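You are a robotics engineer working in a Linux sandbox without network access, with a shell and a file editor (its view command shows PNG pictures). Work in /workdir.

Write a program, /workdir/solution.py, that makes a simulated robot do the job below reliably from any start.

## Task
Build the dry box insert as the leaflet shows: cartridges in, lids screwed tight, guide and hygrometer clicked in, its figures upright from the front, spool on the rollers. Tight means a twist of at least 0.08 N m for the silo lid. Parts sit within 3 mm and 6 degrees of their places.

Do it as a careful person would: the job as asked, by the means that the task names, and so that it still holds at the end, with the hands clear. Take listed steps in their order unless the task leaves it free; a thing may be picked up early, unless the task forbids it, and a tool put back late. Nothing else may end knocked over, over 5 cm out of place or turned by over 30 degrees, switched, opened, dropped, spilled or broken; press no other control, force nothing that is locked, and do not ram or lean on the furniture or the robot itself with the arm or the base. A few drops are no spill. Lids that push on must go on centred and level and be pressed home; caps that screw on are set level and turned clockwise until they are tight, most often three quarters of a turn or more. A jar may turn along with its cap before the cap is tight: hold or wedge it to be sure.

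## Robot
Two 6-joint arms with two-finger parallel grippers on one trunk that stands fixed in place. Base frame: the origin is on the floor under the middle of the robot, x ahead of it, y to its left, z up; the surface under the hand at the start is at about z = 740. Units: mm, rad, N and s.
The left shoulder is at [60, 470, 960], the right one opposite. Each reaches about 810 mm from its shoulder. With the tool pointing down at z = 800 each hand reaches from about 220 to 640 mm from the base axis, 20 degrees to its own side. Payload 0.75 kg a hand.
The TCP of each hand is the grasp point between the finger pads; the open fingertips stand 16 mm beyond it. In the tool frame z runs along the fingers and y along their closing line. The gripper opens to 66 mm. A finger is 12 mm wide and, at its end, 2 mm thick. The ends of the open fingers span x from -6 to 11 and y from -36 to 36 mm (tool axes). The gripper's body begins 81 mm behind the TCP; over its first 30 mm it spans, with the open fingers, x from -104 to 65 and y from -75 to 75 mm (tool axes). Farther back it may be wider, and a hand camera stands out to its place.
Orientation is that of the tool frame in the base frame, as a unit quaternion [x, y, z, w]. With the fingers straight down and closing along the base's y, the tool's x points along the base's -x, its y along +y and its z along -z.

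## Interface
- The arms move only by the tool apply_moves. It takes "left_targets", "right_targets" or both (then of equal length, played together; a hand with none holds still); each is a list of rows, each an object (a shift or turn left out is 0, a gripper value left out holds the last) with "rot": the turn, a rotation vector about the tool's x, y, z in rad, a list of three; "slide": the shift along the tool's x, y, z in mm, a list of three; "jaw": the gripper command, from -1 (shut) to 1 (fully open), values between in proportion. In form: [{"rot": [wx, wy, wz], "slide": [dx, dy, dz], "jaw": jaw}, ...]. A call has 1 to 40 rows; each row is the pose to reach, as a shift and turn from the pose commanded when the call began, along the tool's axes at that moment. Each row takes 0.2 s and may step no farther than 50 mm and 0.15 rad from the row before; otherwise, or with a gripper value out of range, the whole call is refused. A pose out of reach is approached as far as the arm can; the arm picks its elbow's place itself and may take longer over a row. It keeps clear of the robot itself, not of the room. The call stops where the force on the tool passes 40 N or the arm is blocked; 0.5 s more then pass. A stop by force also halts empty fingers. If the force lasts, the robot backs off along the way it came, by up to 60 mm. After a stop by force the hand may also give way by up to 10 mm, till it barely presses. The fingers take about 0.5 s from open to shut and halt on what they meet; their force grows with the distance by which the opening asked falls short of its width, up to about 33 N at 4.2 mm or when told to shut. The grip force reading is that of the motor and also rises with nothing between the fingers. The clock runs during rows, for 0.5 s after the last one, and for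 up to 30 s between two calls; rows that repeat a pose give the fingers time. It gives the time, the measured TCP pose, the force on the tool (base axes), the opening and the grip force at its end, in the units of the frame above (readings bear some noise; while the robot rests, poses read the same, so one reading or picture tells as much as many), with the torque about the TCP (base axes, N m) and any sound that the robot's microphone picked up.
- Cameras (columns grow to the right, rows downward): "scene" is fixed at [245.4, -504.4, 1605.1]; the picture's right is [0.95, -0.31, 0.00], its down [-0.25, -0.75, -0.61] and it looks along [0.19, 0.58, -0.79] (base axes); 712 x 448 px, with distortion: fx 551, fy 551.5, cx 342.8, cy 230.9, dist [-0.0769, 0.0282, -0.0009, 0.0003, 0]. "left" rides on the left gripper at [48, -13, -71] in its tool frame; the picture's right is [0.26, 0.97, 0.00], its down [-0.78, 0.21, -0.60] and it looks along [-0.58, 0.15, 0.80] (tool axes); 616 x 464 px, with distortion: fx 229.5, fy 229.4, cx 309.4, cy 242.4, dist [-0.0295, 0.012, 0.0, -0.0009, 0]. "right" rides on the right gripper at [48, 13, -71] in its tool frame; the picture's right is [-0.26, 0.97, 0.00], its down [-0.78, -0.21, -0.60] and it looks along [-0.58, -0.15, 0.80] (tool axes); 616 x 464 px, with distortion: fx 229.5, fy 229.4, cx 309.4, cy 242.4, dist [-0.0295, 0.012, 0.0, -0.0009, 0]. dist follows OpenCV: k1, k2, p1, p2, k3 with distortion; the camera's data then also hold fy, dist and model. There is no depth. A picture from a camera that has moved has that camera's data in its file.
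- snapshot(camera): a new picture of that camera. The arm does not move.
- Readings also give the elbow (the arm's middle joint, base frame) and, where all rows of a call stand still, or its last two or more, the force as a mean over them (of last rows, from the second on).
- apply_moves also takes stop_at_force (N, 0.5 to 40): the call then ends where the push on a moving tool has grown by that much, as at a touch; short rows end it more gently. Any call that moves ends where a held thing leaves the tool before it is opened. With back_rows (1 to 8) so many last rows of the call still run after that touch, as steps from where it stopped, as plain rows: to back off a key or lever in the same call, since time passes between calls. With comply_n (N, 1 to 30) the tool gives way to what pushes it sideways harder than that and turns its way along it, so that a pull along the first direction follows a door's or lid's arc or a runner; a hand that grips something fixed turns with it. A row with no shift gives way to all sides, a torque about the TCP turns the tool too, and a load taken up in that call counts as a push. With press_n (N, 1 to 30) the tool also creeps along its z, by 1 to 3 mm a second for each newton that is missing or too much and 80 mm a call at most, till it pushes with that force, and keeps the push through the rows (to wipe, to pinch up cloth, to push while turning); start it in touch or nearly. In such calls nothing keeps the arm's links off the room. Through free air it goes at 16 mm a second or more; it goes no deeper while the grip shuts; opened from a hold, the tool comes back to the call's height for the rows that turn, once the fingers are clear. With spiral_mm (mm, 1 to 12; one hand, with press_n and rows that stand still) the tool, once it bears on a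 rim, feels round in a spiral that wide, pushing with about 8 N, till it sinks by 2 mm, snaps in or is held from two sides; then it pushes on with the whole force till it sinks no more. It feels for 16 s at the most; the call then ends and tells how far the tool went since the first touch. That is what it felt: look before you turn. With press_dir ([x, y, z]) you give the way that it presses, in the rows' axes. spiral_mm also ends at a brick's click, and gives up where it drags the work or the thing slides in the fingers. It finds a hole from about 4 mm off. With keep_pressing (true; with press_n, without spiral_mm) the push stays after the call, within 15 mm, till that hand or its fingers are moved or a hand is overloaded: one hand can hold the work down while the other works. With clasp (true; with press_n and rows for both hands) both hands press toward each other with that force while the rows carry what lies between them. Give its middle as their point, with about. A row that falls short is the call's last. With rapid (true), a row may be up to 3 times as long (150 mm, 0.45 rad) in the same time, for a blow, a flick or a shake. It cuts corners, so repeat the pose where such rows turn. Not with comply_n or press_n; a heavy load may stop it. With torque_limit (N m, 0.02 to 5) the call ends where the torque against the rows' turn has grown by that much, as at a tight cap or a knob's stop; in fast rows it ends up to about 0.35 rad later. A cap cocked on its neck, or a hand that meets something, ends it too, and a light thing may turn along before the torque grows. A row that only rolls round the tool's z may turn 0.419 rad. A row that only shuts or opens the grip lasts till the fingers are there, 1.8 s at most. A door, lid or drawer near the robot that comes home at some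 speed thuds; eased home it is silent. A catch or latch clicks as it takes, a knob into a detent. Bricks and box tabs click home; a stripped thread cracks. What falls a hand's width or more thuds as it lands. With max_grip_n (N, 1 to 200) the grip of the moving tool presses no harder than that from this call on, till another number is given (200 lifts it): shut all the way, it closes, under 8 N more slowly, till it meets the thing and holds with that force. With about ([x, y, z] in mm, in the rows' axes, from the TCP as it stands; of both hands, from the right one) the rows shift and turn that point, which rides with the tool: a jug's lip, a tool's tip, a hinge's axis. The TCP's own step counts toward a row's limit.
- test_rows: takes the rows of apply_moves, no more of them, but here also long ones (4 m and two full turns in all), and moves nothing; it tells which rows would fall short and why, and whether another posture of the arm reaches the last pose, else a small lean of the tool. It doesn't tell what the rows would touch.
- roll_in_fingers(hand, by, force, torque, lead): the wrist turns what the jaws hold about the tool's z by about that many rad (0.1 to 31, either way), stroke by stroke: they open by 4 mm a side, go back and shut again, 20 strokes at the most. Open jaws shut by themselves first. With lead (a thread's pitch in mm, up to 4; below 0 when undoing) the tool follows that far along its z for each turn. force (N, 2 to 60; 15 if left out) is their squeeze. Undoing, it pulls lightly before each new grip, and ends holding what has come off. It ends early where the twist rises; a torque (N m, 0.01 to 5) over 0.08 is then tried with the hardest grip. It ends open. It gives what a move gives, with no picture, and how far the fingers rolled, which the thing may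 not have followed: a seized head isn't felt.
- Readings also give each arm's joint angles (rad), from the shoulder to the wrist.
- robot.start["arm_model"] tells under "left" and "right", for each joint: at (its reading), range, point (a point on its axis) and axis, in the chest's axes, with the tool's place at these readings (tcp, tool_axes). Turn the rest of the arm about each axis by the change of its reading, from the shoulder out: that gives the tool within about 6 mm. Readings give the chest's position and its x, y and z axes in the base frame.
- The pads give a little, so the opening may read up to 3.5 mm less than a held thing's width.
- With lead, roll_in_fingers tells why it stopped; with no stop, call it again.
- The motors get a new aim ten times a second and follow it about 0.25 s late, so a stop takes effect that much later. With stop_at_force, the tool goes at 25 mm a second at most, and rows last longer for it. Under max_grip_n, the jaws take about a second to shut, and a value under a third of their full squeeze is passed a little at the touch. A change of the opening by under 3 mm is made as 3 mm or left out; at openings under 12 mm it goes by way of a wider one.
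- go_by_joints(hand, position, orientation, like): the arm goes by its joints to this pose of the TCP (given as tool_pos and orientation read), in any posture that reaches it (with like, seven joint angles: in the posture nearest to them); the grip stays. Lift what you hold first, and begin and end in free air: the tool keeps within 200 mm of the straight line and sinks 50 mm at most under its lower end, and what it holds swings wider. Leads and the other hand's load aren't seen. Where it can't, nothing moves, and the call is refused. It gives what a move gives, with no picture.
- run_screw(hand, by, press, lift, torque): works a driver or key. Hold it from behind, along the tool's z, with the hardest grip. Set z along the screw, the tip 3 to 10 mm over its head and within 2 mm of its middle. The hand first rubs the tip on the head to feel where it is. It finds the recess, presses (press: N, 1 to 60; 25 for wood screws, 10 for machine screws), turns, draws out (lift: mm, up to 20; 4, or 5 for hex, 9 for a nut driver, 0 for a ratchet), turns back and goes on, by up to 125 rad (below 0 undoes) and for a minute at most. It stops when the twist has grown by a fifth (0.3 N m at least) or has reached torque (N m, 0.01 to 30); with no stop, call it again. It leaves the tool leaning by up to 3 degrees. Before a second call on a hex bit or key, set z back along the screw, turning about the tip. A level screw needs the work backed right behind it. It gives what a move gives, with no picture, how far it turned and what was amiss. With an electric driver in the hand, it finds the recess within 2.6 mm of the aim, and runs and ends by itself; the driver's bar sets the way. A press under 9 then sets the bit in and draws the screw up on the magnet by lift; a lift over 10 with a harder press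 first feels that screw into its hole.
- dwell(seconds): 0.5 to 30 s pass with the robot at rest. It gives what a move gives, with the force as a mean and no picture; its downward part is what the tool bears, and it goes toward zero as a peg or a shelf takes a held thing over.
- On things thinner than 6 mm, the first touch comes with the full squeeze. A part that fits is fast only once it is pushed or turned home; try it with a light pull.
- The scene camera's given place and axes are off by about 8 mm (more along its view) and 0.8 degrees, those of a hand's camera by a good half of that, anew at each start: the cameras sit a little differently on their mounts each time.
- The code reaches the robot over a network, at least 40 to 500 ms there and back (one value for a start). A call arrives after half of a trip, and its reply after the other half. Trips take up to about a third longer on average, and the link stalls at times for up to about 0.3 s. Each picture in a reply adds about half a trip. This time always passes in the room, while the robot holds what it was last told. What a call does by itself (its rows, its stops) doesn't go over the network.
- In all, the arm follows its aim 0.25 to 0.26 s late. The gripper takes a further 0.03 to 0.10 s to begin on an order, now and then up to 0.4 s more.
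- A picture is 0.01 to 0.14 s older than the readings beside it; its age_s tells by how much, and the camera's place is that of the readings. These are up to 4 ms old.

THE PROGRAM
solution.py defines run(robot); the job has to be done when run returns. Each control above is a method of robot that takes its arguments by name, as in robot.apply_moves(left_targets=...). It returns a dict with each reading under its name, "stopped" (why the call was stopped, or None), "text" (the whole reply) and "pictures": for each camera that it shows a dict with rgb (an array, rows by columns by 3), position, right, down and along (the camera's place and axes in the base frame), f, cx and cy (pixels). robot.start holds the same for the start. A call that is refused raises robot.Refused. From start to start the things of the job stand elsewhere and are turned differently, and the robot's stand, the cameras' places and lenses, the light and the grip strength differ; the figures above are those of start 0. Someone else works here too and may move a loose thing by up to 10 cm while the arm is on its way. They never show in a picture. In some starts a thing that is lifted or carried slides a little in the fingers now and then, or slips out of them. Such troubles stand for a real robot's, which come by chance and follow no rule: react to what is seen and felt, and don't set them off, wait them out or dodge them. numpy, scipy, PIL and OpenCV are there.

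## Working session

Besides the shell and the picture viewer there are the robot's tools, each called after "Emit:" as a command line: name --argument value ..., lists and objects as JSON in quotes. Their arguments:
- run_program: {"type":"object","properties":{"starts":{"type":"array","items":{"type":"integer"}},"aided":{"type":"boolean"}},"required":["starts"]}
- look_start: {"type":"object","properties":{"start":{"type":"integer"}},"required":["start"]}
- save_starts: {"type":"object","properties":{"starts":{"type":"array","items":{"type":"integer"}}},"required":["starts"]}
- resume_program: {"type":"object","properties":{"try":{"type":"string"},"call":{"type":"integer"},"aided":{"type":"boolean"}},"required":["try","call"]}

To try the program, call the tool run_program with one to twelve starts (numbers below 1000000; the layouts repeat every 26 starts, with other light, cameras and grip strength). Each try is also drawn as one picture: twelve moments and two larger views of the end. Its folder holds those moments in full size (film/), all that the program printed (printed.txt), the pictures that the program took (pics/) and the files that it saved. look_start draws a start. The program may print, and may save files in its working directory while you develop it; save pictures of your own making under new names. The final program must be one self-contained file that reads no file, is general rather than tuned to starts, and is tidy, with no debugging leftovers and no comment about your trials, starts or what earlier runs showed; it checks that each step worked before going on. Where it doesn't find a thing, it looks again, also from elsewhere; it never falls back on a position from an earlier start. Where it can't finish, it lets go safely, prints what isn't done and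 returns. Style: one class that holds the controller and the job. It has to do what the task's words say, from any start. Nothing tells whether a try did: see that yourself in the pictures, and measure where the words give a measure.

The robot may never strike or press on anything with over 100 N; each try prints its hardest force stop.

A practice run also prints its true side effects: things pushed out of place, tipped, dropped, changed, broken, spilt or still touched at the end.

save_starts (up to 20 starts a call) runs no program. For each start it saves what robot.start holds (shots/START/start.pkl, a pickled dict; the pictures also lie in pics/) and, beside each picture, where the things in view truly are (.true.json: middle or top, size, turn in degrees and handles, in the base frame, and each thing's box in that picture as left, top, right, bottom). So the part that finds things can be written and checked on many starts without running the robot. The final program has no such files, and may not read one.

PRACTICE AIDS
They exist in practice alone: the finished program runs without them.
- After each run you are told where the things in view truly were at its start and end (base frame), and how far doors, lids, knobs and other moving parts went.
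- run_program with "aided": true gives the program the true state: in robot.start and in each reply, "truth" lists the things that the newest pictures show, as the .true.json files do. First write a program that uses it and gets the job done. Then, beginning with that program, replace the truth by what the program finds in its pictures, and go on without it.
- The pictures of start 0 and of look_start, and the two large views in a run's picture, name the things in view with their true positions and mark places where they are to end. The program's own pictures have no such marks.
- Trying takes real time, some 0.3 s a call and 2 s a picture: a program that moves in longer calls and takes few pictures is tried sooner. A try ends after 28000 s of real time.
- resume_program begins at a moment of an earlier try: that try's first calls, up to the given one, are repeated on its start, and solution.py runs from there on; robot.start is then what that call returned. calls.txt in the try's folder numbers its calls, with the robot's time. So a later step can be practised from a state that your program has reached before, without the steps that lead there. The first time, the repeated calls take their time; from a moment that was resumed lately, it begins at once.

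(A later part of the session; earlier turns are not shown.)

```bash
cd /workdir; cat src/m_control.py src/n_find.py src/n_handle.py
```

```text
# ---------------------------------------------------------------- the controller and the job

class Builder:
    def __init__(self, robot):
        # Where the chassis was last stood, the part of the step in hand, and whether that has taken hold of the chassis.
        self.robot, self.stood, self.part, self.joined = robot, None, None, False
        start = robot.start
        chest = pose(start["chest position"], np.array(start["chest axes"]).T)
        self.arms = {hand: make_arm(start["arm_model"][hand], chest) for hand in HANDS}
        self.note(start)
        for number, (hand, arm) in enumerate(self.arms.items()):
            arm.aim, arm.lag, arm.way, arm.strain = arm.joints.copy(), LAG.copy(), np.zeros(6), np.zeros(6)
            arm.lost, arm.load, arm.held, arm.weight, arm.jaw = True, None, None, 0.0, 1.0
            arm.slot = slice(15 * number, 15 * number + 15)
            arm.mount = inverse(forward(arm, arm.joints)[0]) @ make_view(start["pictures"][hand])["given"]
            arm.looked = arm.joints.copy()
        # One Kalman filter holds the errors of both arms and the chassis' x, y and yaw.
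        self.state = np.zeros(33)
        self.spread = np.diag(np.r_[ARM_DOUBT, ARM_DOUBT, 1, 1, 1] ** 2)
        self.forms = {kind: make() for kind, make in SHAPES.items()}
        self.body = SimpleNamespace(kind="chassis", place=np.eye(4), state="seated", seat=np.eye(4))
        self.things, self.holders = [self.body], []
        self.steps = [(kind, seat) for kind, spec in KINDS.items() for seat in spec.seats]

    # ------------------------------------------------------------ moving

    def note(self, reply):
        self.reply = reply
        self.joined = self.joined or "snap" in (reply.get("heard") or "")
        for hand, arm in self.arms.items():
            joints = np.array(reply[hand + "_joint angles"])[JOINTS]
            tool, rates = forward(arm, joints)
            miss = reply[hand + "_tool_pos"] - tool[:3, 3]
            arm.joints = joints + rates[:3].T @ np.linalg.solve(rates[:3] @ rates[:3].T + 1e4 * np.eye(3), miss)
            arm.opening = reply[hand + "_opening"]

    def tool(self, hand):
        arm = self.arms[hand]
        return true_tool(arm, arm.joints, self.state[arm.slot])

    def joints(self, hand, tool):
        arm = self.arms[hand]
        return joints_for(arm, tool, self.state[arm.slot])

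    def send(self, hand, aims, **options):
        """Gives the joints these aims, one a row. Tells why the robot stopped, if it did."""
        arm = self.arms[hand]
        poses = [forward(arm, arm.aim)[0]]
        for aim in aims:
            step = gap(poses[-1], forward(arm, aim)[0])
            count = int(max(np.linalg.norm(step[:3]) / 48, np.linalg.norm(step[3:]) / 0.14)) + 1
            poses += [poses[-1] @ nudge(step * k / count) for k in range(1, count + 1)]
        for first in range(0, len(poses) - 1, 40):
            steps = [gap(poses[first], one) for one in poses[first + 1:first + 41]]
            rows = [{"slide": step[:3].tolist(), "rot": step[3:].tolist(), "jaw": arm.jaw} for step in steps]
            self.note(self.robot.apply_moves(**{hand + "_targets": rows}, **options))
            if self.reply["stopped"]:
                break
        arm.aim = aims[-1]
        if self.reply["stopped"] or "press_n" in options or "out of reach" in self.reply["text"]:
            self.lose_aim(hand)
        if arm.load and arm.jaw == -1 and arm.opening < KINDS[arm.load.kind].width - 8:
            raise RuntimeError(f"the {arm.load.kind} has slipped out of the fingers")
        return self.reply["stopped"]

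    def lose_aim(self, hand):
        """The robot has shifted the commanded pose by itself: the next free move will tell where to."""
        arm = self.arms[hand]
        arm.aim, arm.strain, arm.lost = arm.joints.copy(), np.zeros(6), True

    @staticmethod
    def lag(arm, tool):
        return (arm.lag.mean(0) + arm.way * (arm.lag[0] - arm.lag[1]) / 2) * lag_scale(arm, tool)

    def follow(self, hand, tools, push=0.0, free=True, **options):
        """Leads the tool through these poses, aiming ahead of each joint by its friction and its load.
        A downward push (N) is built up on the way."""
        arm = self.arms[hand]
        path = [self.joints(hand, tool) for tool in tools]
        before, at, aim, aims = arm.joints, arm.joints, arm.aim - arm.strain, []
        strain = forward(arm, path[-1])[1][2] * (arm.weight - push) / 1000 / STIFFNESS
        for tool, joints, share in zip(tools, path, np.linspace(0, 1, len(path) + 1)[1:]):
            going = np.abs(joints - at) > 0.0007
            arm.way = np.where(going, np.sign(joints - at), arm.way)
            at = np.where(going, joints, at)
            aim = np.where(going, joints - self.lag(arm, tool), aim)
            aims.append(aim + share * strain + (1 - share) * arm.strain)
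        arm.strain = strain
        stopped = self.send(hand, aims + aims[-1:], **options)
        if free and not push and not stopped:
            surprise = np.where(np.abs(at - before) > 0.004, arm.joints - arm.aim + strain - self.lag(arm, tools[-1]), 0)
            if arm.lost:
                arm.aim = arm.aim + surprise
            else:
                arm.lag += np.clip(surprise, -0.01, 0.01) * np.where(arm.way == np.array([[1], [-1]]), 0.15, 0.05)
        return stopped

    def route(self, hand, target, corners=(), speed=1.0):
        """Tool poses along straight lines through the corners to a pose, easing in and out. The tool
        turns about the vertical in the sense that its roll joint allows."""
        arm = self.arms[hand]
        start = self.tool(hand)
        change = self.joints(hand, target) - arm.joints
        spin = sum(forward(arm, arm.joints + share * change)[1][5] @ change for share in (0.1, 0.3, 0.5, 0.7, 0.9)) / 5
        turn = target[:3, :3] @ start[:3, :3].T
        yaw = spin + wrap(np.arctan2(turn[1, 0] - turn[0, 1], turn[0, 0] + turn[1, 1]) - spin)
        tilt = rot_vector(rot(-EZ * yaw) @ turn)
        points = np.array([start[:3, 3], *corners, target[:3, 3]])
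        marks = np.r_[0, np.cumsum(np.linalg.norm(np.diff(points, axis=0), axis=1) + 1e-6)]
        span = max(marks[-1] / 40, np.hypot(yaw, np.linalg.norm(tilt)) / 0.13) / speed
        shares = np.sin(np.linspace(0, np.pi / 2, int(span + 1.5 * np.sqrt(span)) + 2)[1:]) ** 2
        return [pose([np.interp(share * marks[-1], marks, points[:, k]) for k in range(3)],
                     rot(EZ * yaw * share) @ rot(tilt * share) @ start[:3, :3]) for share in shares]

    def move(self, hand, target, corners=(), speed=1.0, **options):
        return self.follow(hand, self.route(hand, target, corners, speed), **options)

    def swing(self, hand, target):
        """Goes to a pose by the joints, as is needed where the wrist has to bend the other way."""
        arm = self.arms[hand]
        arm.way = np.zeros(6)
        goal = self.joints(hand, target) - self.lag(arm, target)
        legs = np.linspace(arm.joints, goal, int(np.abs(goal - arm.joints).max()) + 2)[1:-1]
        for joints in [*legs[np.abs(legs[:, 4]) > 0.25], goal]:
            tool = forward(arm, joints)[0]
            self.note(self.robot.go_by_joints(
                hand=hand, position=tool[:3, 3].tolist(), like=np.insert(joints, 2, 0).tolist(),
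                orientation=Rotation.from_matrix(tool[:3, :3]).as_quat().tolist()))
            arm.aim, arm.strain, arm.lost = joints, np.zeros(6), False

    def grip(self, hand, opening, **options):
        arm = self.arms[hand]
        arm.jaw = float(np.clip(opening / 33 - 1, -1, 1))
        self.send(hand, [arm.aim], **options)
        return arm.opening

    # ------------------------------------------------------------ seeing

    def look(self, hand):
        arm = self.arms[hand]
        view = make_view(self.robot.snapshot(camera=hand)["pictures"][hand])
        view.update(hand=hand, joints=arm.joints, cover=[(fingers_shape(arm.opening)[1], inverse(arm.mount), 1.5)])
        # The step at the tool stands for flex that changes as the arm moves.
        keep = np.ones(33)
        keep[arm.slot][9:] = np.exp(-np.linalg.norm(arm.joints - arm.looked) / 1.5)
        fresh = np.zeros(33)
        fresh[arm.slot] = ARM_DOUBT ** 2
        self.state *= keep
        self.spread = self.spread * np.outer(keep, keep) + np.diag(fresh * (1 - keep ** 2))
        arm.looked = arm.joints
        return view

    def camera(self, view, state=None):
        arm = self.arms[view["hand"]]
        return true_tool(arm, view["joints"], (self.state if state is None else state)[arm.slot]) @ arm.mount

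    def chassis(self, state=None):
        x, y, yaw = (self.state if state is None else state)[30:]
        return flat(x, y, TABLE, yaw)

    def put_chassis(self, place, shift, turn):
        self.state[30:] = *place[:2, 3], heading(place[:3, 0])
        self.spread[30:] = self.spread[:, 30:] = 0
        self.spread[30:, 30:] = np.diag([shift, shift, turn]) ** 2
        self.place_seated()

    def place_seated(self):
        for thing in self.having("seated"):
            thing.place = self.chassis() @ thing.seat

    def having(self, state, kind=None):
        return [one for one in self.things if one.state == state and kind in (None, one.kind)]

    def forget(self, thing):
        self.things = [one for one in self.things if one is not thing]

    def find_mount(self, hand):
        """Finds where the camera sits on the hand from the open fingers in its picture."""
        arm = self.arms[hand]
        view = dict(self.look(hand), cover=[])
        form, given = fingers_shape(arm.opening)[0], inverse(arm.mount)
        fits = []
        for shift in [(0, 0, 0), *(5 * np.eye(3)), *(-5 * np.eye(3))]:
            start = slide_shape(view, form, given @ pose(shift), 30)[0]
            fits.append(fit_shape(view, form, start, [4, 4, 4, 0.008, 0.008, 0.008],
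                                  reaches=(16, 12, 8, 6, 4, 3, 2, 2), prior=given))
        best = max(fits, key=lambda fit: fit["count"])
        if best["share"] > 0.7:
            arm.mount = inverse(best["place"])
        return best["share"] > 0.7

    def cover(self, view, but=None):
        """The things that may hide something in a picture."""
        arm, back = self.arms[view["hand"]], inverse(self.camera(view))
        places = [(one, inverse(arm.mount) @ arm.held if one is arm.load else back @ one.place)
                  for one in self.things if one is not but and (one.state != "held" or one is arm.load)]
        return [(self.forms[one.kind], place, 1.0) for one, place in places]

    def see_chassis(self, view, start=None):
        """Fits the chassis near where it is believed to be and learns from it. Tells whether it was there."""
        def shown(state):
            return inverse(self.camera(view, state)) @ self.chassis(state)

        form, prior, cover = self.forms["chassis"], shown(self.state), self.cover(view, self.body)
        steps = np.diag(np.sqrt(np.diag(self.spread))) / 100
        rates = np.array([gap(prior, shown(self.state + step)) / step.sum() for step in steps]).T
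        doubt = rates @ self.spread @ rates.T + np.diag([0.15, 0.15, 0.2, 0.0015, 0.0015, 0.0007]) ** 2
        fit = fit_shape(view, form, prior if start is None else start, doubt, cover, (4, 3, 2, 2), prior)
        if fit["share"] < 0.7:
            start = slide_shape(view, form, prior, 30, cover)[0]
            other = fit_shape(view, form, start, doubt, cover, (12, 8, 8, 6, 4, 3, 2, 2), prior)
            fit = max(fit, other, key=lambda one: one["count"])
        step = gap(prior, fit["place"])
        if fit["share"] < 0.42 or fit["count"] < 50 or step @ np.linalg.solve(doubt, step) > 80:
            return False
        gain = self.spread @ rates.T @ np.linalg.inv(doubt)
        self.state = self.state + gain @ step
        self.state = self.state + gain @ gap(shown(self.state), fit["place"])
        left = np.linalg.inv(np.linalg.inv(doubt) + fit["info"] / 2)
        self.spread = self.spread - gain @ (doubt - left) @ gain.T
        self.place_seated()
        return True

    def see(self, view, thing, shift=6.0, turn=0.1, play=None, share=0.5):
        """Fits a thing near where it is believed to be. Tells whether it was there."""
        camera, form = self.camera(view), self.forms[thing.kind]
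        prior, cover = inverse(camera) @ thing.place, self.cover(view, thing)
        doubt = doubt_at(thing.place, shift, *(play or KINDS[thing.kind].play), turn)
        fit = fit_shape(view, form, prior, doubt, cover, (5, 4, 3, 2, 2))
        if fit["share"] < 0.8:
            start = slide_shape(view, form, prior, int(np.clip(3 * shift * view["f"] / prior[2, 3], 6, 40)), cover)[0]
            fit = max(fit, fit_shape(view, form, start, doubt, cover, (8, 6, 4, 3, 2, 2), prior),
                      key=lambda one: one["count"])
        if fit["share"] < share or fit["count"] < 18:
            return False
        thing.place = camera @ (figures_up(view, fit["place"]) if thing.kind == "hygrometer" else fit["place"])
        return True

    def see_load(self, view):
        """Fits the held thing in its own hand's picture. Tells whether it was there."""
        arm = self.arms[view["hand"]]
        prior = inverse(arm.mount) @ arm.held
        axes = np.kron(np.eye(2), arm.held[:3, :3])
        doubt = axes.T @ np.diag([2, 0.4, 2, 0.01, 0.04, 0.02]) ** 2 @ axes
        form = self.forms.get("held " + arm.load.kind, self.forms[arm.load.kind])
        fit = max((fit_shape(view, form, prior, doubt * scale, (), reaches)
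                   for scale, reaches in ((1, (5, 4, 3, 2, 2)), (6, (20, 16, 12, 8, 6, 4, 3, 2, 2)))),
                  key=lambda one: one["count"])
        if fit["share"] < 0.5 or fit["count"] < 25:
            return False
        arm.held = arm.mount @ fit["place"]
        return True

    # ------------------------------------------------------------ finding

    def find_chassis(self, view):
        """Fits the chassis wherever it shows in a picture. Tells whether it does."""
        if self.see_chassis(view):
            return True
        back, fits = inverse(self.camera(view)), []
        for guess in chassis_guesses(view, self.camera(view)):
            cover = [(self.forms[one.kind], back @ guess @ one.seat, 1.0) for one in self.having("seated")[1:]]
            start = slide_shape(view, self.forms["chassis"], back @ guess, 12, cover)[0]
            fits.append(fit_shape(view, self.forms["chassis"], start, [30, 30, 20, 0.07, 0.07, 0.1], cover,
                                  (12, 10, 8, 8, 6, 6, 4, 3, 2, 2)))
        fit = max(fits, key=lambda one: one["count"], default={"share": 0})
        if fit["share"] < 0.5 or fit["count"] < 150:
            return False
        if self.see_chassis(view, fit["place"]):
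            return True
        self.put_chassis(self.camera(view) @ fit["place"], 30, 0.2)
        return self.see_chassis(view, fit["place"])

    def look_at(self, hand, point, distance, turn=0, pitch=20):
        """A picture of a point on the table, or from where the hand is if it can't get to see that point."""
        self.use(hand)
        tool = self.viewpoint(hand, np.array([*point[:2], TABLE + 20]), distance, turn, pitch)
        if tool is not None:
            self.travel(hand, tool)
        return self.look(hand)

    def seek_chassis(self, hand):
        side = 1 if hand == "left" else -1
        for point in (self.state[30:32], (470, 0), (400, 150), (400, -150), (580, 0)):
            for turn in (20, -20):
                if self.find_chassis(self.look_at(hand, point, 390, side * turn)):
                    return
        raise RuntimeError("the chassis is not to be seen")

    def check_chassis(self, hand):
        """Looks at the chassis from where the hand is, or else from elsewhere. Tells whether the hand could stay."""
        view = self.look(hand)
        if self.arms[hand].load:
            self.see_load(view)
        if self.find_chassis(view):
            return True
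        self.seek_chassis(hand)
        return False

    def spot(self, view, kind):
        """The places of all the things of a kind that stand free in a picture."""
        camera, form, spec, places = self.camera(view), self.forms[kind], KINDS[kind], []
        back = inverse(camera)
        cover = [(self.forms[one.kind], back @ one.place, 1.0) for one in self.things
                 if one.state == "seated" or one.state == "loose" and one.kind != kind]
        for x, y in patches(view, camera, kind):
            reach = int(np.clip(1.3 * PAINTS[kind][3] * view["f"] / np.linalg.norm(camera[:3, 3] - (x, y, TABLE)), 6, 40))
            starts = [slide_shape(view, form, back @ flat(x, y, TABLE + spec.perch, yaw) @ spec.stance, reach, cover)
                      for yaw in np.arange(spec.turns) * np.pi / spec.turns]
            fits = []
            for start, _ in sorted(starts, key=lambda one: -one[1])[:3]:
                prior = standing(kind, camera @ start)
                doubt = doubt_at(prior, 15, spec.play[0] + 1, max(spec.play[1], 0.02), 0.3)
                fits.append(fit_shape(view, form, start, doubt, cover, (5, 4, 3, 3, 2, 2), back @ prior))
            fit = max(fits, key=lambda one: one["count"])
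            if fit["share"] > 0.62 and fit["count"] > 35 and share_shown(view, form, fit["place"], cover) > 0.6:
                place = camera @ (figures_up(view, fit["place"]) if kind == "hygrometer" else fit["place"])
                places.append(place if kind == "roller" else standing(kind, place))
        return places

    def survey(self, view):
        """Brings the list of loose things up to date with a picture."""
        back = inverse(self.camera(view))
        for kind in reversed(KINDS):
            if not self.wanted(kind):
                continue
            form, seen = self.forms[kind], []
            for place in self.spot(view, kind):
                same = [one for one in self.things if one.kind == kind and np.linalg.norm((one.place - place)[:2, 3]) < 25]
                if not same:
                    same = [SimpleNamespace(kind=kind, state="loose")]
                    self.things += same
                if same[0].state == "loose":
                    same[0].place = place
                    seen.append(same[0])
            for one in self.having("loose", kind):
                if (all(one is not other for other in seen) and np.linalg.norm((back @ one.place)[:3, 3]) < 400
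                        and share_shown(view, form, back @ one.place, self.cover(view, one)) > 0.9
                        and not self.see(view, one, 10)):
                    self.forget(one)

    def wanted(self, kind):
        return sum(step[0] == kind for step in self.steps)

    def search(self, hand, counts, first=()):
        """Looks round, first at the points given, until so many loose things of each kind are known."""
        lookouts = [(hand, point, 0) for point in first]
        for one in (hand, HANDS[hand == "left"]):
            side = 1 if one == "left" else -1
            lookouts += [(one, (x, y * side), turn) for turn in (0, -40 * side) for x, y in LOOKOUTS]
        for number, (one, point, turn) in enumerate(lookouts):
            if number >= len(first) and all(len(self.having("loose", kind)) >= count for kind, count in counts.items()):
                return
            self.survey(self.look_at(one, point, 330, turn))

    # ------------------------------------------------------------ keeping clear

    def room(self, points, skip=()):
        """How far the nearest of these points is from the table, the robot's stand and the things."""
        gaps = [points[:, 2].min() - TABLE + 6, np.maximum(points[:, 0] - 190, points[:, 2] - 845).min()]
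        return min(gaps + [distance_to(self.forms[one.kind], carry(inverse(one.place), points)).min()
                           for one in self.things if one.state != "held" and all(one is not other for other in skip)])

    def hand_and_load(self, hand):
        """Points on the outside of the gripper and of what it holds, in the tool's axes."""
        arm = self.arms[hand]
        points = hand_points(max(arm.opening, 33 * (arm.jaw + 1)))
        if arm.load:
            return np.vstack([points, carry(arm.held, self.forms[arm.load.kind]["edges"][::4, :3])])
        return points

    def effort(self, hand, tool, reach_limit=REACH):
        """A cost for the arm's posture at a pose; infinite where it can't take it."""
        arm = self.arms[hand]
        reach = np.linalg.norm(wrist_reach(arm, tool))
        if reach > reach_limit:
            return np.inf
        joints = self.joints(hand, tool)
        if (np.minimum(joints - arm.limits[0], arm.limits[1] - joints) < JOINT_MARGINS).any() or abs(joints[4]) < 0.25:
            return np.inf
        return (max(reach - 560, 0) ** 2 / 200 + 0.5 * joints[5] ** 2 + 30 * max(0.55 - abs(joints[4]), 0)
                + joints[3] ** 2 + (joints[3] - arm.joints[3]) ** 2)

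    def viewpoint(self, hand, point, distance, turn=0, pitch=20):
        """An easy tool pose from which the hand's camera sees a point from that far. It looks about
        turn degrees to the left of the way from its shoulder, with the fingers tipped by about pitch."""
        arm, options = self.arms[hand], []
        outward = heading(point - arm.points[1])
        for left in range(-120, 121, 15):
            for tipped in range(0, 41, 10):
                for ahead in (0.2, 0.35, 0.5):
                    axes = pointing(outward + np.radians(left), np.radians(tipped))
                    tool = pose(point - axes @ (arm.mount[:3, 3] + distance * unit((-ahead, 0, 1))), axes)
                    cost = 0.1 * abs(left - turn) + 0.2 * abs(tipped - pitch) + 20 * ahead
                    options.append((cost + self.effort(hand, tool), tool))
        for cost, tool in sorted(options, key=lambda one: one[0]):
            if cost < np.inf and tool[0, 3] > 230 and self.room(carry(tool, hand_points(66))) > 20:
                return tool
        return None

    def travel(self, hand, target):
        """Takes the hand and its load to a pose, rising as far as the things on the way ask."""
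        arm = self.arms[hand]
        if arm.lost:
            self.swing(hand, self.tool(hand))
        if arm.joints[4] * self.joints(hand, target)[4] < 0:
            self.move(hand, pose((*self.tool(hand)[:2, 3], max(self.tool(hand)[2, 3], 980)), self.tool(hand)[:3, :3]))
            self.swing(hand, pose((*target[:2, 3], max(target[2, 3], 1000)), target[:3, :3]))
        start, points = self.tool(hand), self.hand_and_load(hand)
        enough = min(14, *(self.room(carry(end, points)) - 2 for end in (start, target)))
        for rise in (None, 0, 15, 30, 50, 75, 100, 140):
            top = max(start[2, 3], target[2, 3]) + (rise or 0)
            corners = [] if rise is None else [(*end[:2, 3], top) for end in (start, target)]
            if self.room(np.vstack([carry(tool, points) for tool in self.route(hand, target, corners, 0.5)])) > enough:
                break
        return self.move(hand, target, corners, 0.7 if arm.load else 1.0)
```

```bash
cd /workdir; cat src/o_stand.py src/p_pick.py
```

```text
    def park(self, hand):
        side = 1 if hand == "left" else -1
        place = pose((300, 520 * side, 980), pointing(0.3 * side))
        if np.linalg.norm(self.tool(hand)[:3, 3] - place[:3, 3]) > 50:
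            self.travel(hand, place)

    def use(self, hand):
        """Gets the other hand out of the way."""
        self.park(HANDS[hand == "left"])
        return self.arms[hand]

    # ------------------------------------------------------------ standing the chassis within reach

    def discs(self, skip=None):
        return self.holders + [(*one.place[:2, 3], KINDS[one.kind].radius) for one in self.having("loose") if one is not skip]

    def seat_tools(self, kind, seat):
        """Tool poses in the chassis' axes from which a step can be done, each with a cost."""
        for spool in self.having("loose", "spool") if kind == "spool" else ():
            options = self.open_grasps("left", spool)
            if options:
                return [(tool, cost - options[0][0]) for cost, grasp in options
                        for tool in landings(kind, inverse(grasp) @ spool.place, seat)]
        return grasps(kind, seat)[:None if KINDS[kind].hand == "left" else 1]

    def spare(self, kind, seat, places):
        """How much reach is left for a step, with the chassis at each of these places."""
        arm = self.arms[KINDS[kind].hand]
        return np.max([spare_reach(arm, places @ tool) - 3 * cost for tool, cost in self.seat_tools(kind, seat)], 0)

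    def plan_way(self):
        """The way to a stand at which the next step can be done, and as many after it as may be."""
        discs = self.discs()

        def toll(stands):
            places = stand_poses(stands)
            spare = np.max([spare_reach(arm, places @ pose((x, 0, 30), DOWN))
                            for arm in self.arms.values() for x in (-SILO_X, SILO_X)], 0)
            return 1 + np.maximum(25 - chassis_gaps(stands, discs), 0) ** 2 / 30 + np.maximum(-spare, 0) / 20

        def price(stands):
            places = stand_poses(stands)
            spare = np.array([self.spare(kind, seat, places) for kind, seat in self.steps])
            doable = np.cumprod(spare > 2, 0)
            return (1e5 * (1 - doable[0]) + 1500 * (1 - doable[-1]) + 300 * (1 - doable).sum(0)
                    + (doable * np.maximum(22 - spare, 0) ** 2).sum(0) / 3
                    + 5 * np.maximum(22 - chassis_gaps(stands, discs), 0) ** 2)

        return cheapest_way(self.state[30:], toll, price)

    def choose_handle(self, way):
        """The hand and the grip, on a bare silo, the guide's socket or a roller's pocket, that get farthest along a way."""
        seated = self.having("seated")
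        taken = [(one.kind, one.seat[0, 3]) for one in seated]
        grips = [(*grasp, 37) for x in (-SILO_X, SILO_X) if ("lid", x) not in taken
                 for grasp in grasps_from_above((x, 0, 36), ALL_ROUND)]
        if ("guide", SOCKET_X) not in taken:
            grips += [(tool, cost + 3, 27) for tool, cost in grasps_from_above((SOCKET_X, 0, 15), (0, np.pi))]
        grips += [(tool, cost + 6, 32) for x in (-POCKET_X, POCKET_X) for y in (-36, 36)
                  for tool, cost in grasps_from_above((x, y, 22), (np.pi / 2, -np.pi / 2))]
        places, options = stand_poses(way), []
        for hand, arm in self.arms.items():
            for grip, cost, width in grips:
                count = np.argmin(np.r_[spare_reach(arm, places @ grip) > 0, False])
                options.append((cost + 0.02 * grip[:2, 3] @ -grip[:2, 0], count, hand, grip, width))
        best, choice = -np.inf, None
        for cost, count, hand, grip, width in sorted(options, key=lambda one: one[0] - 10 * one[1]):
            if count < 2 or 10 * count - cost < best:
                break
            points, tools, efforts = hand_points(width + 20), places @ grip, []
            if self.room(carry(tools[0], points), [self.body]) < 2:
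                continue
            for before, tool in zip([tools[0], *tools], tools[:count]):
                effort = self.effort(hand, tool)
                if (effort == np.inf or np.abs(self.joints(hand, tool) - self.joints(hand, before)).max() > 1
                        or self.room(carry(tool, points), seated) < 6):
                    break
                efforts.append(effort)
            if len(efforts) > 1 and 10 * len(efforts) - cost - max(efforts) > best:
                best, choice = 10 * len(efforts) - cost - max(efforts), (hand, grip, width, places[:len(efforts)])
        return choice

    def drag(self, hand, grip, width, places):
        self.use(hand)
        self.travel(hand, self.chassis() @ grip @ pose((0, 0, -90)))
        self.grip(hand, width + 20)
        for back in (35, 0):
            believed = self.chassis()
            if not self.check_chassis(hand) or np.linalg.norm(((self.chassis() - believed) @ grip)[:3, 3]) > 20:
                return
            self.move(hand, self.chassis() @ grip @ pose((0, 0, -back)), speed=0.6)
        if abs(self.grip(hand, 0) - width) < 5:
            hold = inverse(self.chassis()) @ self.tool(hand)
            halves = [a @ nudge(gap(a, b) * share) for a, b in zip(places, places[1:]) for share in (0.5, 1)]
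            self.follow(hand, [pose(EZ) @ place @ grip for place in halves], free=False)
            self.put_chassis(self.tool(hand) @ inverse(hold), 4, 0.04)
        self.grip(hand, width + 20)
        self.move(hand, self.tool(hand) @ pose((0, 0, -90)))
        self.check_chassis(hand)

    def stand_chassis(self):
        for _ in range(6):
            way = self.plan_way()
            choice = self.choose_handle(way) if len(way) > 1 else None
            if choice is None:
                break
            self.drag(*choice)
        self.stood = self.chassis()

    # ------------------------------------------------------------ taking and setting down

    def choose_landing(self, hand, thing, held, goals):
        """The cost and the pose of the easiest tool pose that brings a held thing to one of these goals."""
        options, points = [(np.inf, None)], hand_points(KINDS[thing.kind].width + 10)
        for tool in [tool for goal in goals for tool in landings(thing.kind, held, goal)]:
            cost = self.effort(hand, tool) + 0.03 * (self.chassis() - tool)[:3, 3] @ tool[:3, 0]
            if cost < min(one[0] for one in options):
                room = self.room(carry(tool, points), [thing])
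                options.append((cost + 0.3 * max(6 - room, 0) ** 2 if room > -2 else np.inf, tool))
        return min(options, key=lambda one: one[0])

    def open_grasps(self, hand, thing):
        """The grasps on a thing that the hand can get to, each with a cost, the cheapest first."""
        options, points = [], hand_points(KINDS[thing.kind].wide)
        for tool, cost in grasps(thing.kind, thing.place):
            cost += self.effort(hand, tool)
            if cost < np.inf and self.effort(hand, tool @ pose((0, 0, -60)), REACH + 15) < np.inf:
                room = self.room(np.vstack([carry(tool @ pose((0, 0, -back)), points) for back in (0, 15, 40)]), [thing])
                if room > 0:
                    options.append((cost + 0.15 * max(12 - room, 0) ** 2, tool))
        return sorted(options, key=lambda one: one[0])

    def choose_grasp(self, hand, thing, goal=None):
        """The cost and the pose of the easiest grasp on a thing; with a goal, of one in which it can be taken there."""
        best = np.inf, None
        for cost, tool in self.open_grasps(hand, thing):
            if cost - 5 >= best[0] or goal is not None and thing.kind == "lid" and tool[2, 2] > -0.999:
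                continue
            if goal is not None:
                cost += self.choose_landing(hand, thing, inverse(tool) @ thing.place, [goal])[0]
            if cost < best[0]:
                best = cost, tool
        return best

    def over(self, hand, kind, held, goal):
        """The tool pose nearest to the present one at which a part, held like this, is at its goal."""
        return align(kind, self.tool(hand) @ held, goal) @ inverse(held)

    def pick(self, hand, thing, grasp):
        """Looks again on the way to a grasp, grips and lifts. Tells whether the thing came along."""
        arm, spec, held = self.use(hand), KINDS[thing.kind], inverse(grasp) @ thing.place
        self.travel(hand, grasp @ pose((0, 0, -85)))
        self.grip(hand, spec.wide)
        for back in (40, 0):
            if not self.see(self.look(hand), thing):
                return self.lose(hand, thing)
            planned, grasp = grasp, self.over(hand, thing.kind, held, thing.place)
            if apart(planned, grasp) > 20:
                return False
            self.move(hand, grasp @ pose((0, 0, -back)), speed=0.6)
        self.see(self.look(hand), thing, 2.0, 0.03)
        if not self.grab(hand, thing):
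            return False
        lifted = pose(30 * EZ) @ self.tool(hand)
        self.move(hand, lifted, speed=0.6, free=spec.weight < 1)
        if self.tool(hand)[2, 3] < lifted[2, 3] - 15:
            self.heave(hand)
        return True

    def grab(self, hand, thing):
        """Shuts the fingers on a thing, or backs off if they don't meet it. Tells whether they hold it."""
        arm, spec = self.arms[hand], KINDS[thing.kind]
        if abs(self.grip(hand, 0) - spec.width) > 5:
            self.grip(hand, spec.wide)
            self.move(hand, self.tool(hand) @ pose((0, 0, -85)))
            return False
        arm.load, arm.weight, thing.state = thing, spec.weight, "held"
        arm.held = squared(thing.kind, inverse(self.tool(hand)) @ thing.place)
        return True

    def heave(self, hand):
        """For a load farther out than the shoulder can raise it: the wrist tips it out of its holder,
        and the arm swings it aside and draws it in over the table."""
        arm, start = self.arms[hand], self.tool(hand)
        shoulder, reach = arm.points[1], wrist_reach(arm, start)
        inward = -unit(reach * (1, 1, 0))
        tipped = pivot(shoulder + reach, 0.16 * unit(np.cross(start[:3, 2], EZ))) @ start
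        aside = max((pivot(shoulder, EZ * angle) for angle in (-0.19, 0.19)),
                    key=lambda turn: min(self.room(carry(turn @ pose(80 * inward) @ start, self.hand_and_load(hand))), 5)
                    - 0.01 * (turn @ start)[0, 3])
        for target in (tipped, aside @ tipped):
            self.move(hand, target, speed=0.4, free=False)
        for way in range(20, 160, 20):
            self.move(hand, aside @ pose(way * inward) @ tipped, speed=0.2, free=False)
            self.note(self.robot.dwell(seconds=2))
            if way > 50 and self.tool(hand)[2, 3] > tipped[2, 3] - 12:
                return
        raise RuntimeError(f"the {arm.load.kind} doesn't rise")

    def lose(self, hand, thing):
        """A thing isn't where it was believed to be: looks for it, first round there."""
        self.forget(thing)
        self.search(hand, {thing.kind: self.wanted(thing.kind)}, [thing.place[:3, 3]])
        return False

    def take(self, kind, seat):
        """Gets a part of this kind into its hand, held so that it can go to its seat.
        One that can't be gripped so where it stands is first brought nearer."""
        hand = KINDS[kind].hand
        for _ in range(8):
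            self.search(hand, {kind: 1})
            for taker, goal in ((hand, self.chassis() @ seat), (hand, None), (HANDS[hand == "left"], None)):
                options = [(*self.choose_grasp(taker, one, goal), one) for one in self.having("loose", kind)]
                _, grasp, thing = min(options, key=lambda one: one[0], default=(np.inf, None, None))
                if grasp is not None:
                    break
            else:
                self.things = [one for one in self.things if one.kind != kind or one.state != "loose"]
                raise RuntimeError(f"no {kind} is to be had")
            if self.pick(taker, thing, grasp):
                if goal is not None:
                    return
                self.set_down(taker)
        raise RuntimeError(f"the {kind} doesn't come into the fingers")

    def let_go(self, hand):
        arm = self.arms[hand]
        thing = arm.load
        thing.place, thing.state = self.tool(hand) @ arm.held, "loose"
        arm.load, arm.weight = None, 0.0
        self.grip(hand, KINDS[thing.kind].width + 14)
        away = -self.tool(hand)[:3, 2] if thing.kind == "spool" else EZ
        self.move(hand, pose(70 * away) @ self.tool(hand), speed=0.7)
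        return thing

    def free_spots(self, hand, thing):
        """Spots on the table, the best first, which this hand reaches and where a thing can be taken from straight above."""
        spots = np.mgrid[260:640:15.0, -600:600:15.0, TABLE:TABLE + 1].reshape(3, -1).T
        gaps = np.min([np.hypot(*(spots[:, :2] - (x, y)).T) - radius for x, y, radius in self.discs(thing)]
                      + [plate_gaps(*carry(inverse(self.chassis()), spots)[:, :2].T)], 0) - KINDS[thing.kind].radius
        cost = np.linalg.norm(spots - thing.place[:3, 3], axis=1) + 10 * np.maximum(55 - gaps, 0)
        for one, reach in ((KINDS[thing.kind].hand, 565), (hand, 690)):
            cost += 30 * np.maximum(np.hypot(*(spots - self.arms[one].points[1])[:, :2].T) - reach, 0)
        return spots[np.argsort(cost)[:60]]

    def set_down(self, hand):
        arm = self.arms[hand]
        kind = arm.load.kind
        yaws = ALL_ROUND if KINDS[kind].turns > 1 else (0,)
        for spot in self.free_spots(hand, arm.load):
            tool = self.choose_landing(hand, arm.load, arm.held, [flat(*spot, yaw) @ KINDS[kind].stance for yaw in yaws])[1]
            if tool is not None:
                goal = flat(*spot, 0) @ pose((0, 0, KINDS[kind].stance[2, 3]), (tool @ arm.held)[:3, :3])
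                self.travel(hand, pose(25 * EZ) @ tool)
                self.see_load(self.look(hand))
                self.move(hand, self.over(hand, kind, arm.held, pose(-EZ) @ goal), speed=0.5, push=5.0)
                thing = self.let_go(hand)
                thing.place = pose(-KINDS[kind].perch * EZ) @ standing(kind, thing.place)
                return
        raise RuntimeError(f"there is no room to set the {kind} down")
```

```bash
cd /workdir; cat src/q_fit.py src/r_job.py; cat x/trace.py; cat build.py
```

```text
    # ------------------------------------------------------------ putting the parts in

    def height(self, hand, seat):
        """How high the held thing is over its seat."""
        return (self.tool(hand) @ self.arms[hand].held - self.chassis() @ seat)[2, 3]

    def lower(self, hand, seat, height, **options):
        """Takes the held thing to a height over its seat. Tells whether it got there."""
        arm = self.arms[hand]
        goal = pose(height * EZ) @ self.chassis() @ seat
        self.move(hand, self.over(hand, arm.load.kind, arm.held, goal), speed=0.5, free=False, **options)
        return self.height(hand, seat) < height + 4.5

    def landing(self, hand, seat):
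        arm = self.arms[hand]
        tool = self.choose_landing(hand, arm.load, arm.held, [self.chassis() @ seat])[1]
        if tool is None:
            raise RuntimeError(f"the {arm.load.kind} can't reach its seat as it is held")
        return tool

    def hover(self, hand, seat):
        """Brings the held thing just over the mouth of its seat, by sight."""
        arm = self.arms[hand]
        mouth = KINDS[arm.load.kind].mouth
        for _ in range(4):
            self.travel(hand, pose((mouth + 35) * EZ) @ self.landing(hand, seat))
            for height in (mouth + 8, None):
                if not self.check_chassis(hand):
                    break
                goal = self.over(hand, arm.load.kind, arm.held, self.chassis() @ seat)
                if np.linalg.norm(gap(goal, self.tool(hand))[3:]) > 0.15 or np.linalg.norm((goal - self.tool(hand))[:2, 3]) > 20:
                    break
                if height is None:
                    return
                self.move(hand, pose(height * EZ) @ goal, speed=0.5)
        raise RuntimeError(f"the {arm.load.kind} can't be brought over its seat")

    def press(self, hand, force, **options):
        self.send(hand, [self.arms[hand].aim] * 6, press_n=force, press_dir=(-self.tool(hand)[2, :3]).tolist(), **options)

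    def insert(self, hand, seat):
        """Puts the held thing into its seat and lets go of it."""
        kind = self.arms[hand].load.kind
        spec = KINDS[kind]
        for _ in range(3):
            self.hover(hand, seat)
            if self.lower(hand, seat, spec.mouth - 7):
                self.lower(hand, seat, spec.unfast, push=3.0)
            if self.height(hand, seat) > spec.unfast + (1.7 if kind == "lid" else 4.5):
                self.press(hand, 8, spiral_mm=4)
            if self.height(hand, seat) < spec.unfast + 4.5:
                if kind == "guide":
                    self.click(hand)
                self.let_go(hand)
                return
            self.lower(hand, seat, spec.mouth + 20)
            self.put_chassis(self.chassis(), 5, 0.04)
        raise RuntimeError(f"the {kind} doesn't go into its seat")

    def see_spool(self, hand, spool, seat=None):
        """Fits the spool and the chassis in one picture; with a seat, the spool is taken to rest at its height."""
        view = self.look(hand)
        state, spool.state = spool.state, "loose"
        seen = self.find_chassis(view)
        if seat is not None:
            spool.place = align("spool", spool.place, self.chassis() @ seat)
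        seen = seen and self.see(view, spool, play=(4 if seat is None else 0.2, 0.03))
        spool.state = state
        if not seen:
            raise RuntimeError("the spool and the chassis don't show together")

    def lay_spool(self, hand, seat):
        """Lays the spool on the middle of the rollers while the other hand's camera watches from the side."""
        arm, watcher = self.arms[hand], HANDS[hand == "left"]
        spool, aim, middle = arm.load, seat, carry(self.chassis(), (0, 0, 60))
        self.travel(hand, pose(30 * EZ) @ self.landing(hand, seat))
        self.see_load(self.look(hand))
        turn = wrap(2 * (self.state[32] + 2.5 - heading(middle - self.arms[watcher].points[1]))) / 2
        tool = self.viewpoint(watcher, middle, 290, np.degrees(turn))
        if tool is not None:
            self.travel(watcher, tool)
        for tries_left in (2, 1, 0):
            for height in (12, 4, -1):
                spool.place = self.tool(hand) @ arm.held
                self.see_spool(watcher, spool)
                arm.held = inverse(self.tool(hand)) @ spool.place
                self.lower(hand, aim, height, push=4.0 * (height < 0))
            grasp = self.tool(hand)
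            self.let_go(hand)
            self.see_spool(watcher, spool, seat)
            aside = (inverse(self.chassis()) @ spool.place)[1, 3]
            if abs(aside) < 1.8 or not tries_left:
                return
            aim = pose(-aside / 2 * EY) @ aim
            self.grip(hand, KINDS["spool"].wide)
            for back in (40, 0):
                self.move(hand, grasp @ pose((0, 0, -back)), speed=0.5)
            if not self.grab(hand, spool):
                return

    def sits(self, hand, thing, seat, height):
        """Looks, from several sides if need be, whether a thing is in its seat and at most this high over it.
        If it isn't, it is known as loose where it was last seen."""
        allowed = 0.1 if self.joined else 0.05 if thing.kind == "hygrometer" else 0.07
        self.put_chassis(self.chassis(), 6, 0.06)
        sighting = thing.place
        for turn in (None, 0, 50, -50, 20):
            middle = carry(self.chassis(), seat[:3, 3])
            view = self.look(hand) if turn is None else self.look_at(hand, middle, 260, turn, 30)
            thing.state, thing.seat = "seated", seat
            self.place_seated()
            if not self.find_chassis(view):
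                self.seek_chassis(hand)
                continue
            goal = pose(height / 2 * EZ) @ self.chassis() @ seat
            thing.state, thing.place = "loose", goal
            if self.see(view, thing, 3, 0.1, (3, 0.04), share=0.66):
                sighting, off = thing.place, (thing.place - goal)[:3, 3]
                askew = np.linalg.norm(gap(align(thing.kind, sighting, goal), sighting)[3:])
                if np.hypot(*off[:2]) < 4 and off[2] < height / 2 + 4 and askew < allowed:
                    thing.state = "seated"
                    self.place_seated()
                    return True
        thing.state, thing.place = "loose", sighting
        return False

    def take_back(self, hand, seat):
        """Lifts the step's part off the chassis where it lies askew, or looks for it if it is gone."""
        thing, self.part = self.part, None
        grasp = self.choose_grasp(hand, thing, self.chassis() @ seat)[1]
        if grasp is None:
            self.lose(hand, thing)
        elif self.pick(hand, thing, grasp):
            self.part = thing

    # ------------------------------------------------------------ making them fast

    def click(self, hand):
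        """Presses harder and harder until something snaps in."""
        for force in (14, 18, 22, 26, 30):
            if not self.joined:
                self.press(hand, force)

    def tamp(self, hand, thing):
        """Pushes a seated thing home with the tips of the shut fingers."""
        top = carry(thing.place, (0, 0, self.forms[thing.kind]["edges"][:, 2].max() + 3))
        options = grasps_from_above(top, ALL_ROUND, (0, 10, 20), pad=np.array([3.5, 0, 16]))
        tool = min(options, key=lambda one: one[1] + self.effort(hand, one[0]) + np.abs(gap(self.tool(hand), one[0])[5]))[0]
        self.travel(hand, pose(40 * EZ) @ tool)
        self.grip(hand, 0)
        self.move(hand, tool, speed=0.5)
        self.click(hand)
        self.move(hand, pose(70 * EZ) @ self.tool(hand))
        self.grip(hand, 66)
        if not self.joined:
            raise RuntimeError(f"the {thing.kind} hasn't clicked in")

    def twist(self, hand):
        """The torque with which what the hand grips resists being turned clockwise."""
        arm = self.arms[hand]
        return -np.dot(self.reply[hand + "_wrist_torque"], forward(arm, arm.joints)[0][:3, 2])

    def wound_back(self, hand, point):
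        """The tool pose that grips a lid at this point with a whole stroke of the wrist ahead."""
        yaw = heading(point - self.arms[hand].points[1])
        roll = self.joints(hand, pose(point, pointing(yaw)))[5]
        return pose(point, pointing(yaw + roll + STROKE / 2)) @ pose(-LID_PAD)

    def tighten(self, hand):
        """Turns on in small steps, pressing the chassis to the table. Tells whether the lid is tight."""
        start, twists = self.tool(hand), []
        for angle in np.arange(0, 0.4, 0.02):
            self.follow(hand, [start @ flat(0, 0, 0, angle)], push=14.0, free=False)
            twists.append(self.twist(hand))
            if twists[-1] > 3 * TIGHT:
                break
            if len(twists) > 6 and np.mean(twists[-4:]) < 1.4 * TIGHT:
                return False
        return True

    def screw(self, hand, lid):
        """Turns a lid that lies on its silo clockwise, stroke by stroke, until it is tight.
        The hand bears down all the while, so that the table keeps the chassis from turning along."""
        arm, spec, turned, limit, stopped = self.arms[hand], KINDS["lid"], 0.0, 0.11, True
        for _ in range(8):
            if stopped:
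                self.travel(hand, self.wound_back(hand, carry(lid.place, (0, 0, 70))))
                self.grip(hand, spec.wide)
                if not self.check_chassis(hand):
                    continue
            start = self.wound_back(hand, carry(lid.place, EZ * (GRIP_HEIGHTS["lid"] + max(spec.unfast - LEAD * turned, 0))))
            self.move(hand, start, speed=0.8, free=False)
            if abs(self.grip(hand, 0) - spec.width) > 5:
                break
            self.joined, first = True, arm.joints[5]
            self.follow(hand, [start] * 2, push=9.0, free=False)
            stroke = [start @ flat(0, 0, LEAD * angle, angle) for angle in np.arange(0.06, STROKE, 0.06)]
            stopped = self.follow(hand, stroke, push=9.0, free=False, torque_limit=limit)
            tight = stopped and self.tighten(hand)
            turned += arm.joints[5] - first
            self.grip(hand, spec.width + 14)
            if stopped:
                self.move(hand, pose(70 * EZ) @ self.tool(hand), speed=0.7)
                limit = min(limit + 0.015, 0.15)
            if tight:
                return
        raise RuntimeError("the lid doesn't get tight")

    # ------------------------------------------------------------ the job

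    def get_ready(self):
        """Learns the errors of both arms and their cameras from the chassis, and finds the parts."""
        for hand, side in zip(HANDS, (1, -1)):
            self.use(hand)
            self.park(hand)
            self.grip(hand, 66)
            for turn in (0, 30, -30):
                if self.find_mount(hand):
                    break
                self.look_at(hand, (400, 480 * side), 330, turn, 0)
            self.seek_chassis(hand)
            for view in ((310, 0, 0), (300, -45, 20), (300, 45, 20), (320, 0, 40)):
                self.find_chassis(self.look_at(hand, self.state[30:32], *view))
            self.search(hand, {kind: self.wanted(kind) for kind, spec in KINDS.items() if spec.hand == hand},
                        [(x, y * side) for x, y in LOOKOUTS[:2]])
        self.holders = [(*one.place[:2, 3], 48) for one in self.having("loose") if KINDS[one.kind].perch]
        self.stand_chassis()

    def recover(self, keep=False):
        """Gets the hands clear and empty after a setback; with keep, the step's part stays in the fingers."""
        for hand, arm in self.arms.items():
            thing = arm.load
            if thing and arm.opening < KINDS[thing.kind].width - 8:
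                thing.place, arm.load, arm.weight, self.part = self.tool(hand) @ arm.held, None, 0.0, None
                self.forget(thing)
            if not arm.load:
                self.grip(hand, max(arm.opening + 14, 40))
            self.move(hand, pose(max(900 - self.tool(hand)[2, 3], 0) * EZ) @ self.tool(hand), speed=0.6)
            if thing and not arm.load:
                self.lose(hand, thing)
            elif thing and not (keep and thing is self.part):
                self.part = None
                self.set_down(hand)

    def build(self, kind, seat):
        """One step of the leaflet. A step that is begun again goes on from where its part has got to."""
        spec = KINDS[kind]
        hand, arm = spec.hand, self.arms[spec.hand]
        if self.part is None:
            if self.spare(kind, seat, self.chassis()) < 0 or apart(self.stood, self.chassis()) > 35:
                self.stand_chassis()
            self.take(kind, seat)
            self.part, self.joined = arm.load, False
        if arm.load:
            (self.lay_spool if kind == "spool" else self.insert)(hand, seat)
        if not self.sits("right" if kind == "spool" else hand, self.part, seat, spec.unfast):
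            if not self.joined:
                self.take_back(hand, seat)
            raise RuntimeError(f"the {kind} isn't in its seat")
        if kind == "lid" or kind in ("hygrometer", "guide") and not self.joined:
            if self.spare(kind, seat, self.chassis()) < -5:
                self.stand_chassis()
            self.use(hand)
            (self.screw if kind == "lid" else self.tamp)(hand, self.part)
            if not self.sits(hand, self.part, seat, 0):
                raise RuntimeError(f"the {kind} isn't home")
        self.part = None

    def work(self):
        setbacks = 0
        while self.steps and setbacks < 6:
            try:
                if setbacks:
                    self.recover(keep=setbacks % 2 == 1)
                if self.stood is None:
                    self.get_ready()
                self.build(*self.steps[0])
                self.steps, setbacks = self.steps[1:], 0
            except (RuntimeError, self.robot.Refused) as trouble:
                print(f"Setback: {trouble}.")
                setbacks += 1
        try:
            if setbacks:
                self.recover()
            for hand in HANDS:
                self.park(hand)
        except (RuntimeError, self.robot.Refused) as trouble:
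            print(f"The hands are not clear: {trouble}.")
        print("Not done: " + ", ".join(kind for kind, _ in self.steps) + "." if self.steps else "The insert is built.")


def run(robot):
    Builder(robot).work()
# dev harness: traces the real Builder; truth is only written to the trace, never used for control
import pickle, time, traceback
np.set_printoptions(precision=1,suppress=True,linewidth=220)
DEG=np.array([1,1,1,57.3,57.3,57.3]); R=np.radians; OUT=[]; FITS=[]; VIEWS=[]; MOVES=[]; DEPTH=[0]; TRUTH={}
NAMES={'insert chassis':'chassis','spool roller':'roller','desiccant cartridge':'cartridge','sample spool':'spool','silo lid':'lid','hygrometer':'hygrometer','filament guide':'guide'}
def true_things(truth):
    out=[]
    for t in truth:
        k=NAMES.get(t['name']); c=np.array(t['centre']); Y=rot(EZ*R(t['yaw']))
        if k=='chassis': P=pose(np.r_[c[:2],740]+Y@[18.5,27,0],Y)
        elif k=='roller': P=pose(c,Y@rot(EY*np.pi/2))
        elif k=='spool': P=pose(c,Y@rot(EX*np.pi/2))
        elif k: P=pose((*c[:2],t['foot_top_z'][0]),Y)
        else: continue
        out.append((k,P,t))
    return out
def log(*a): OUT.append(' '*DEPTH[0]+' '.join(str(x) for x in a))
def short(x):
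    if isinstance(x,np.ndarray): return str(np.round(x[:3,3])) if x.shape==(4,4) else str(x) if x.size<7 else '..'
    if isinstance(x,SimpleNamespace): return '%s@%s'%(x.kind,short(x.place)) if hasattr(x,'kind') else 'arm'
    if isinstance(x,dict): return 'v%d'%x['no'] if 'no' in x else str(x)
    if isinstance(x,(list,tuple)): return '('+' '.join(short(y) for y in x[:4])+')'
    if isinstance(x,float): return '%.2f'%x
    return str(x)
_fit=fit_shape
def fit_shape(*a,**k):
    f=_fit(*a,**k); FITS.append(f); return f
class Tap:
    def __init__(s,robot): s.r=robot; s.start=robot.start; s.Refused=robot.Refused; s.calls=0
    def __getattr__(s,name):
        def call(**k):
            rep=getattr(s.r,name)(**k); s.calls+=1
            if name=='snapshot': TRUTH['now']=true_things(rep.get('truth',[]))
            else:
                said=' | '.join(l for l in rep['text'].splitlines() if not l.startswith(('stops so far','left_','right_','chest','clock','left joints','right joints')))
                if said.strip(): log('SAID',said[:170])
            return rep
        return call
def rel(kind):
    tr=TRUTH.get('now',[]); C=[P for k,P,t in tr if k=='chassis']; out=''
    for k,P,t in tr:
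        if k==kind and C and np.linalg.norm((P-C[0])[:2,3])<175: Q=inverse(C[0])@P; out+=' TRUE%s y%.0f t%d'%(Q[:3,3],np.degrees(heading(Q[:3,0 if k not in('roller','spool') else 2])),t['tilt'])
    return out
class Dev(Builder):
    def look(s,hand):
        v=super().look(hand); v['no']=len(VIEWS); a=s.arms[hand]
        VIEWS.append(dict(jpg=cv2.imencode('.jpg',np.clip(v['image']+.5,0,255).astype(np.uint8),[1,97,cv2.IMWRITE_JPEG_SAMPLING_FACTOR,cv2.IMWRITE_JPEG_SAMPLING_FACTOR_444])[1],cam=s.camera(v),mount=a.mount,opening=a.opening,chassis=s.chassis(),things=[(t.kind,t.place,t.state) for t in s.things],held=a.load and (a.load.kind,a.held),truth=[t for k,P,t in TRUTH['now']],**{k:v[k] for k in v if k not in('image','cover')})); return v
    def follow(s,hand,tools,*a,**o):
        st=super().follow(hand,tools,*a,**o); e=(s.tool(hand)-tools[-1])[:3,3]; A=s.arms[hand]
        MOVES.append(dict(hand=hand,call=s.robot.calls,err=e,joints=A.joints,aim=A.aim,kw=o,force=s.reply[hand+'_ft_force'],tool=s.tool(hand)))
        if np.linalg.norm(e)>7: log('FAR',hand,e,'at',short(tools[-1]))
        return st
def trace(name,extra=None,head=False):
    f=getattr(Dev,name)
    def g(s,*a,**k):
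        n=len(FITS); args=' '.join(short(x) for x in a); before=s.chassis()
        if head: log('%s %s  #%d t%.0f'%(name.upper(),args,s.robot.calls,s.reply['clock'])); DEPTH[0]+=1
        try: r=f(s,*a,**k)
        finally: DEPTH[0]-=head
        if not head or extra or r is not None:
            best=max(FITS[n:],key=lambda f:f['count'],default=None)
            log(name,'' if head else args,'->',short(r),'%.2f/%d'%(best['share'],best['count']) if best and not head else '',extra(s,a,r,before) if extra else '')
        return r
    setattr(Dev,name,g)
F_=lambda s,h:'F%s'%np.round(s.reply.get(h+'_mean force',s.reply[h+'_ft_force']))
def seen(s,a,r,b):
    t=a[1]; T=[(np.linalg.norm((P-t.place)[:3,3]),u) for k,P,u in TRUTH['now'] if k==t.kind]; d,u=min(T,key=lambda o:o[0],default=(0,None))
    return (short(inverse(s.chassis())@t.place) if np.linalg.norm((t.place-s.chassis())[:2,3])<160 else '')+('' if r or not u else ' TRUTH %s tilt %d'%(u['centre'],u['tilt']))
trace('see_chassis',lambda s,a,r,b:(gap(b,s.chassis())*DEG)[[0,1,5]]); trace('see',seen); trace('find_mount')
trace('see_load',lambda s,a,r,b:'%s tilt %.1f'%(s.arms[a[0]['hand']].held[:3,3],np.degrees(np.arcsin(s.arms[a[0]['hand']].held[0,2]))))
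trace('survey',lambda s,a,r,b:' '.join(short(t) for t in s.having('loose')))
trace('lower',lambda s,a,r,b:'%s %s'%((s.tool(a[0])@s.arms[a[0]].held-s.chassis()@a[1])[:3,3],F_(s,a[0])))
trace('press',lambda s,a,r,b:'%s %s'%(short(inverse(s.chassis())@s.tool(a[0])@(s.arms[a[0]].held if s.arms[a[0]].load else np.eye(4))),F_(s,a[0])))
trace('twist'); trace('click',lambda s,a,r,b:'%s %s'%(s.joined,F_(s,a[0])))
trace('tighten',lambda s,a,r,b:'roll %.2f %s'%(s.arms[a[0]].joints[5],F_(s,a[0])),True)
trace('pick',lambda s,a,r,b:'open %.1f pitch %.0f'%(s.arms[a[0]].opening,np.degrees(np.arccos(np.clip(-a[2][2,2],-1,1)))),True)
trace('sits',lambda s,a,r,b:rel(a[1].kind),True); trace('drag',lambda s,a,r,b:s.state[30:]*[1,1,57.3],True)
for n in('build','get_ready','recover','set_down','screw','tamp','hover','lose','seek_chassis','stand_chassis','lay_spool','heave','take_back'): trace(n,None,True)
_print=print
def print(*a): log('PRINT',*a); _print(*a)
def finish(b):
    if 'truth' in b.robot.start:
        seenk={}
        for c in('scene','left','right'):
            b.robot.snapshot(camera=c)
            for k,P,t in TRUTH['now']: seenk[k,tuple(t['centre'])]=(k,P,t)
        TRUTH['now']=list(seenk.values())
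        for k in KINDS: log('END',k,rel(k))
    open('trace.txt','w').write('\n'.join(OUT)+'\n'); pickle.dump(dict(views=VIEWS,moves=MOVES,state=b.state,arms=b.arms),open('log.pkl','wb'))
def run(robot):
    b=Dev(Tap(robot))
    try: b.work()
    except Exception: log(traceback.format_exc()); _print(traceback.format_exc()[-600:])
    finally: finish(b)
import sys,glob
s=''.join(open(f).read() for f in sorted(glob.glob('/workdir/src/*.py')))
for f in sys.argv[1:]: s+='\n\n'+open(f).read()
open('/workdir/solution.py','w').write(s); compile(s,'solution.py','exec'); print(len(s.splitlines()),'lines')
```

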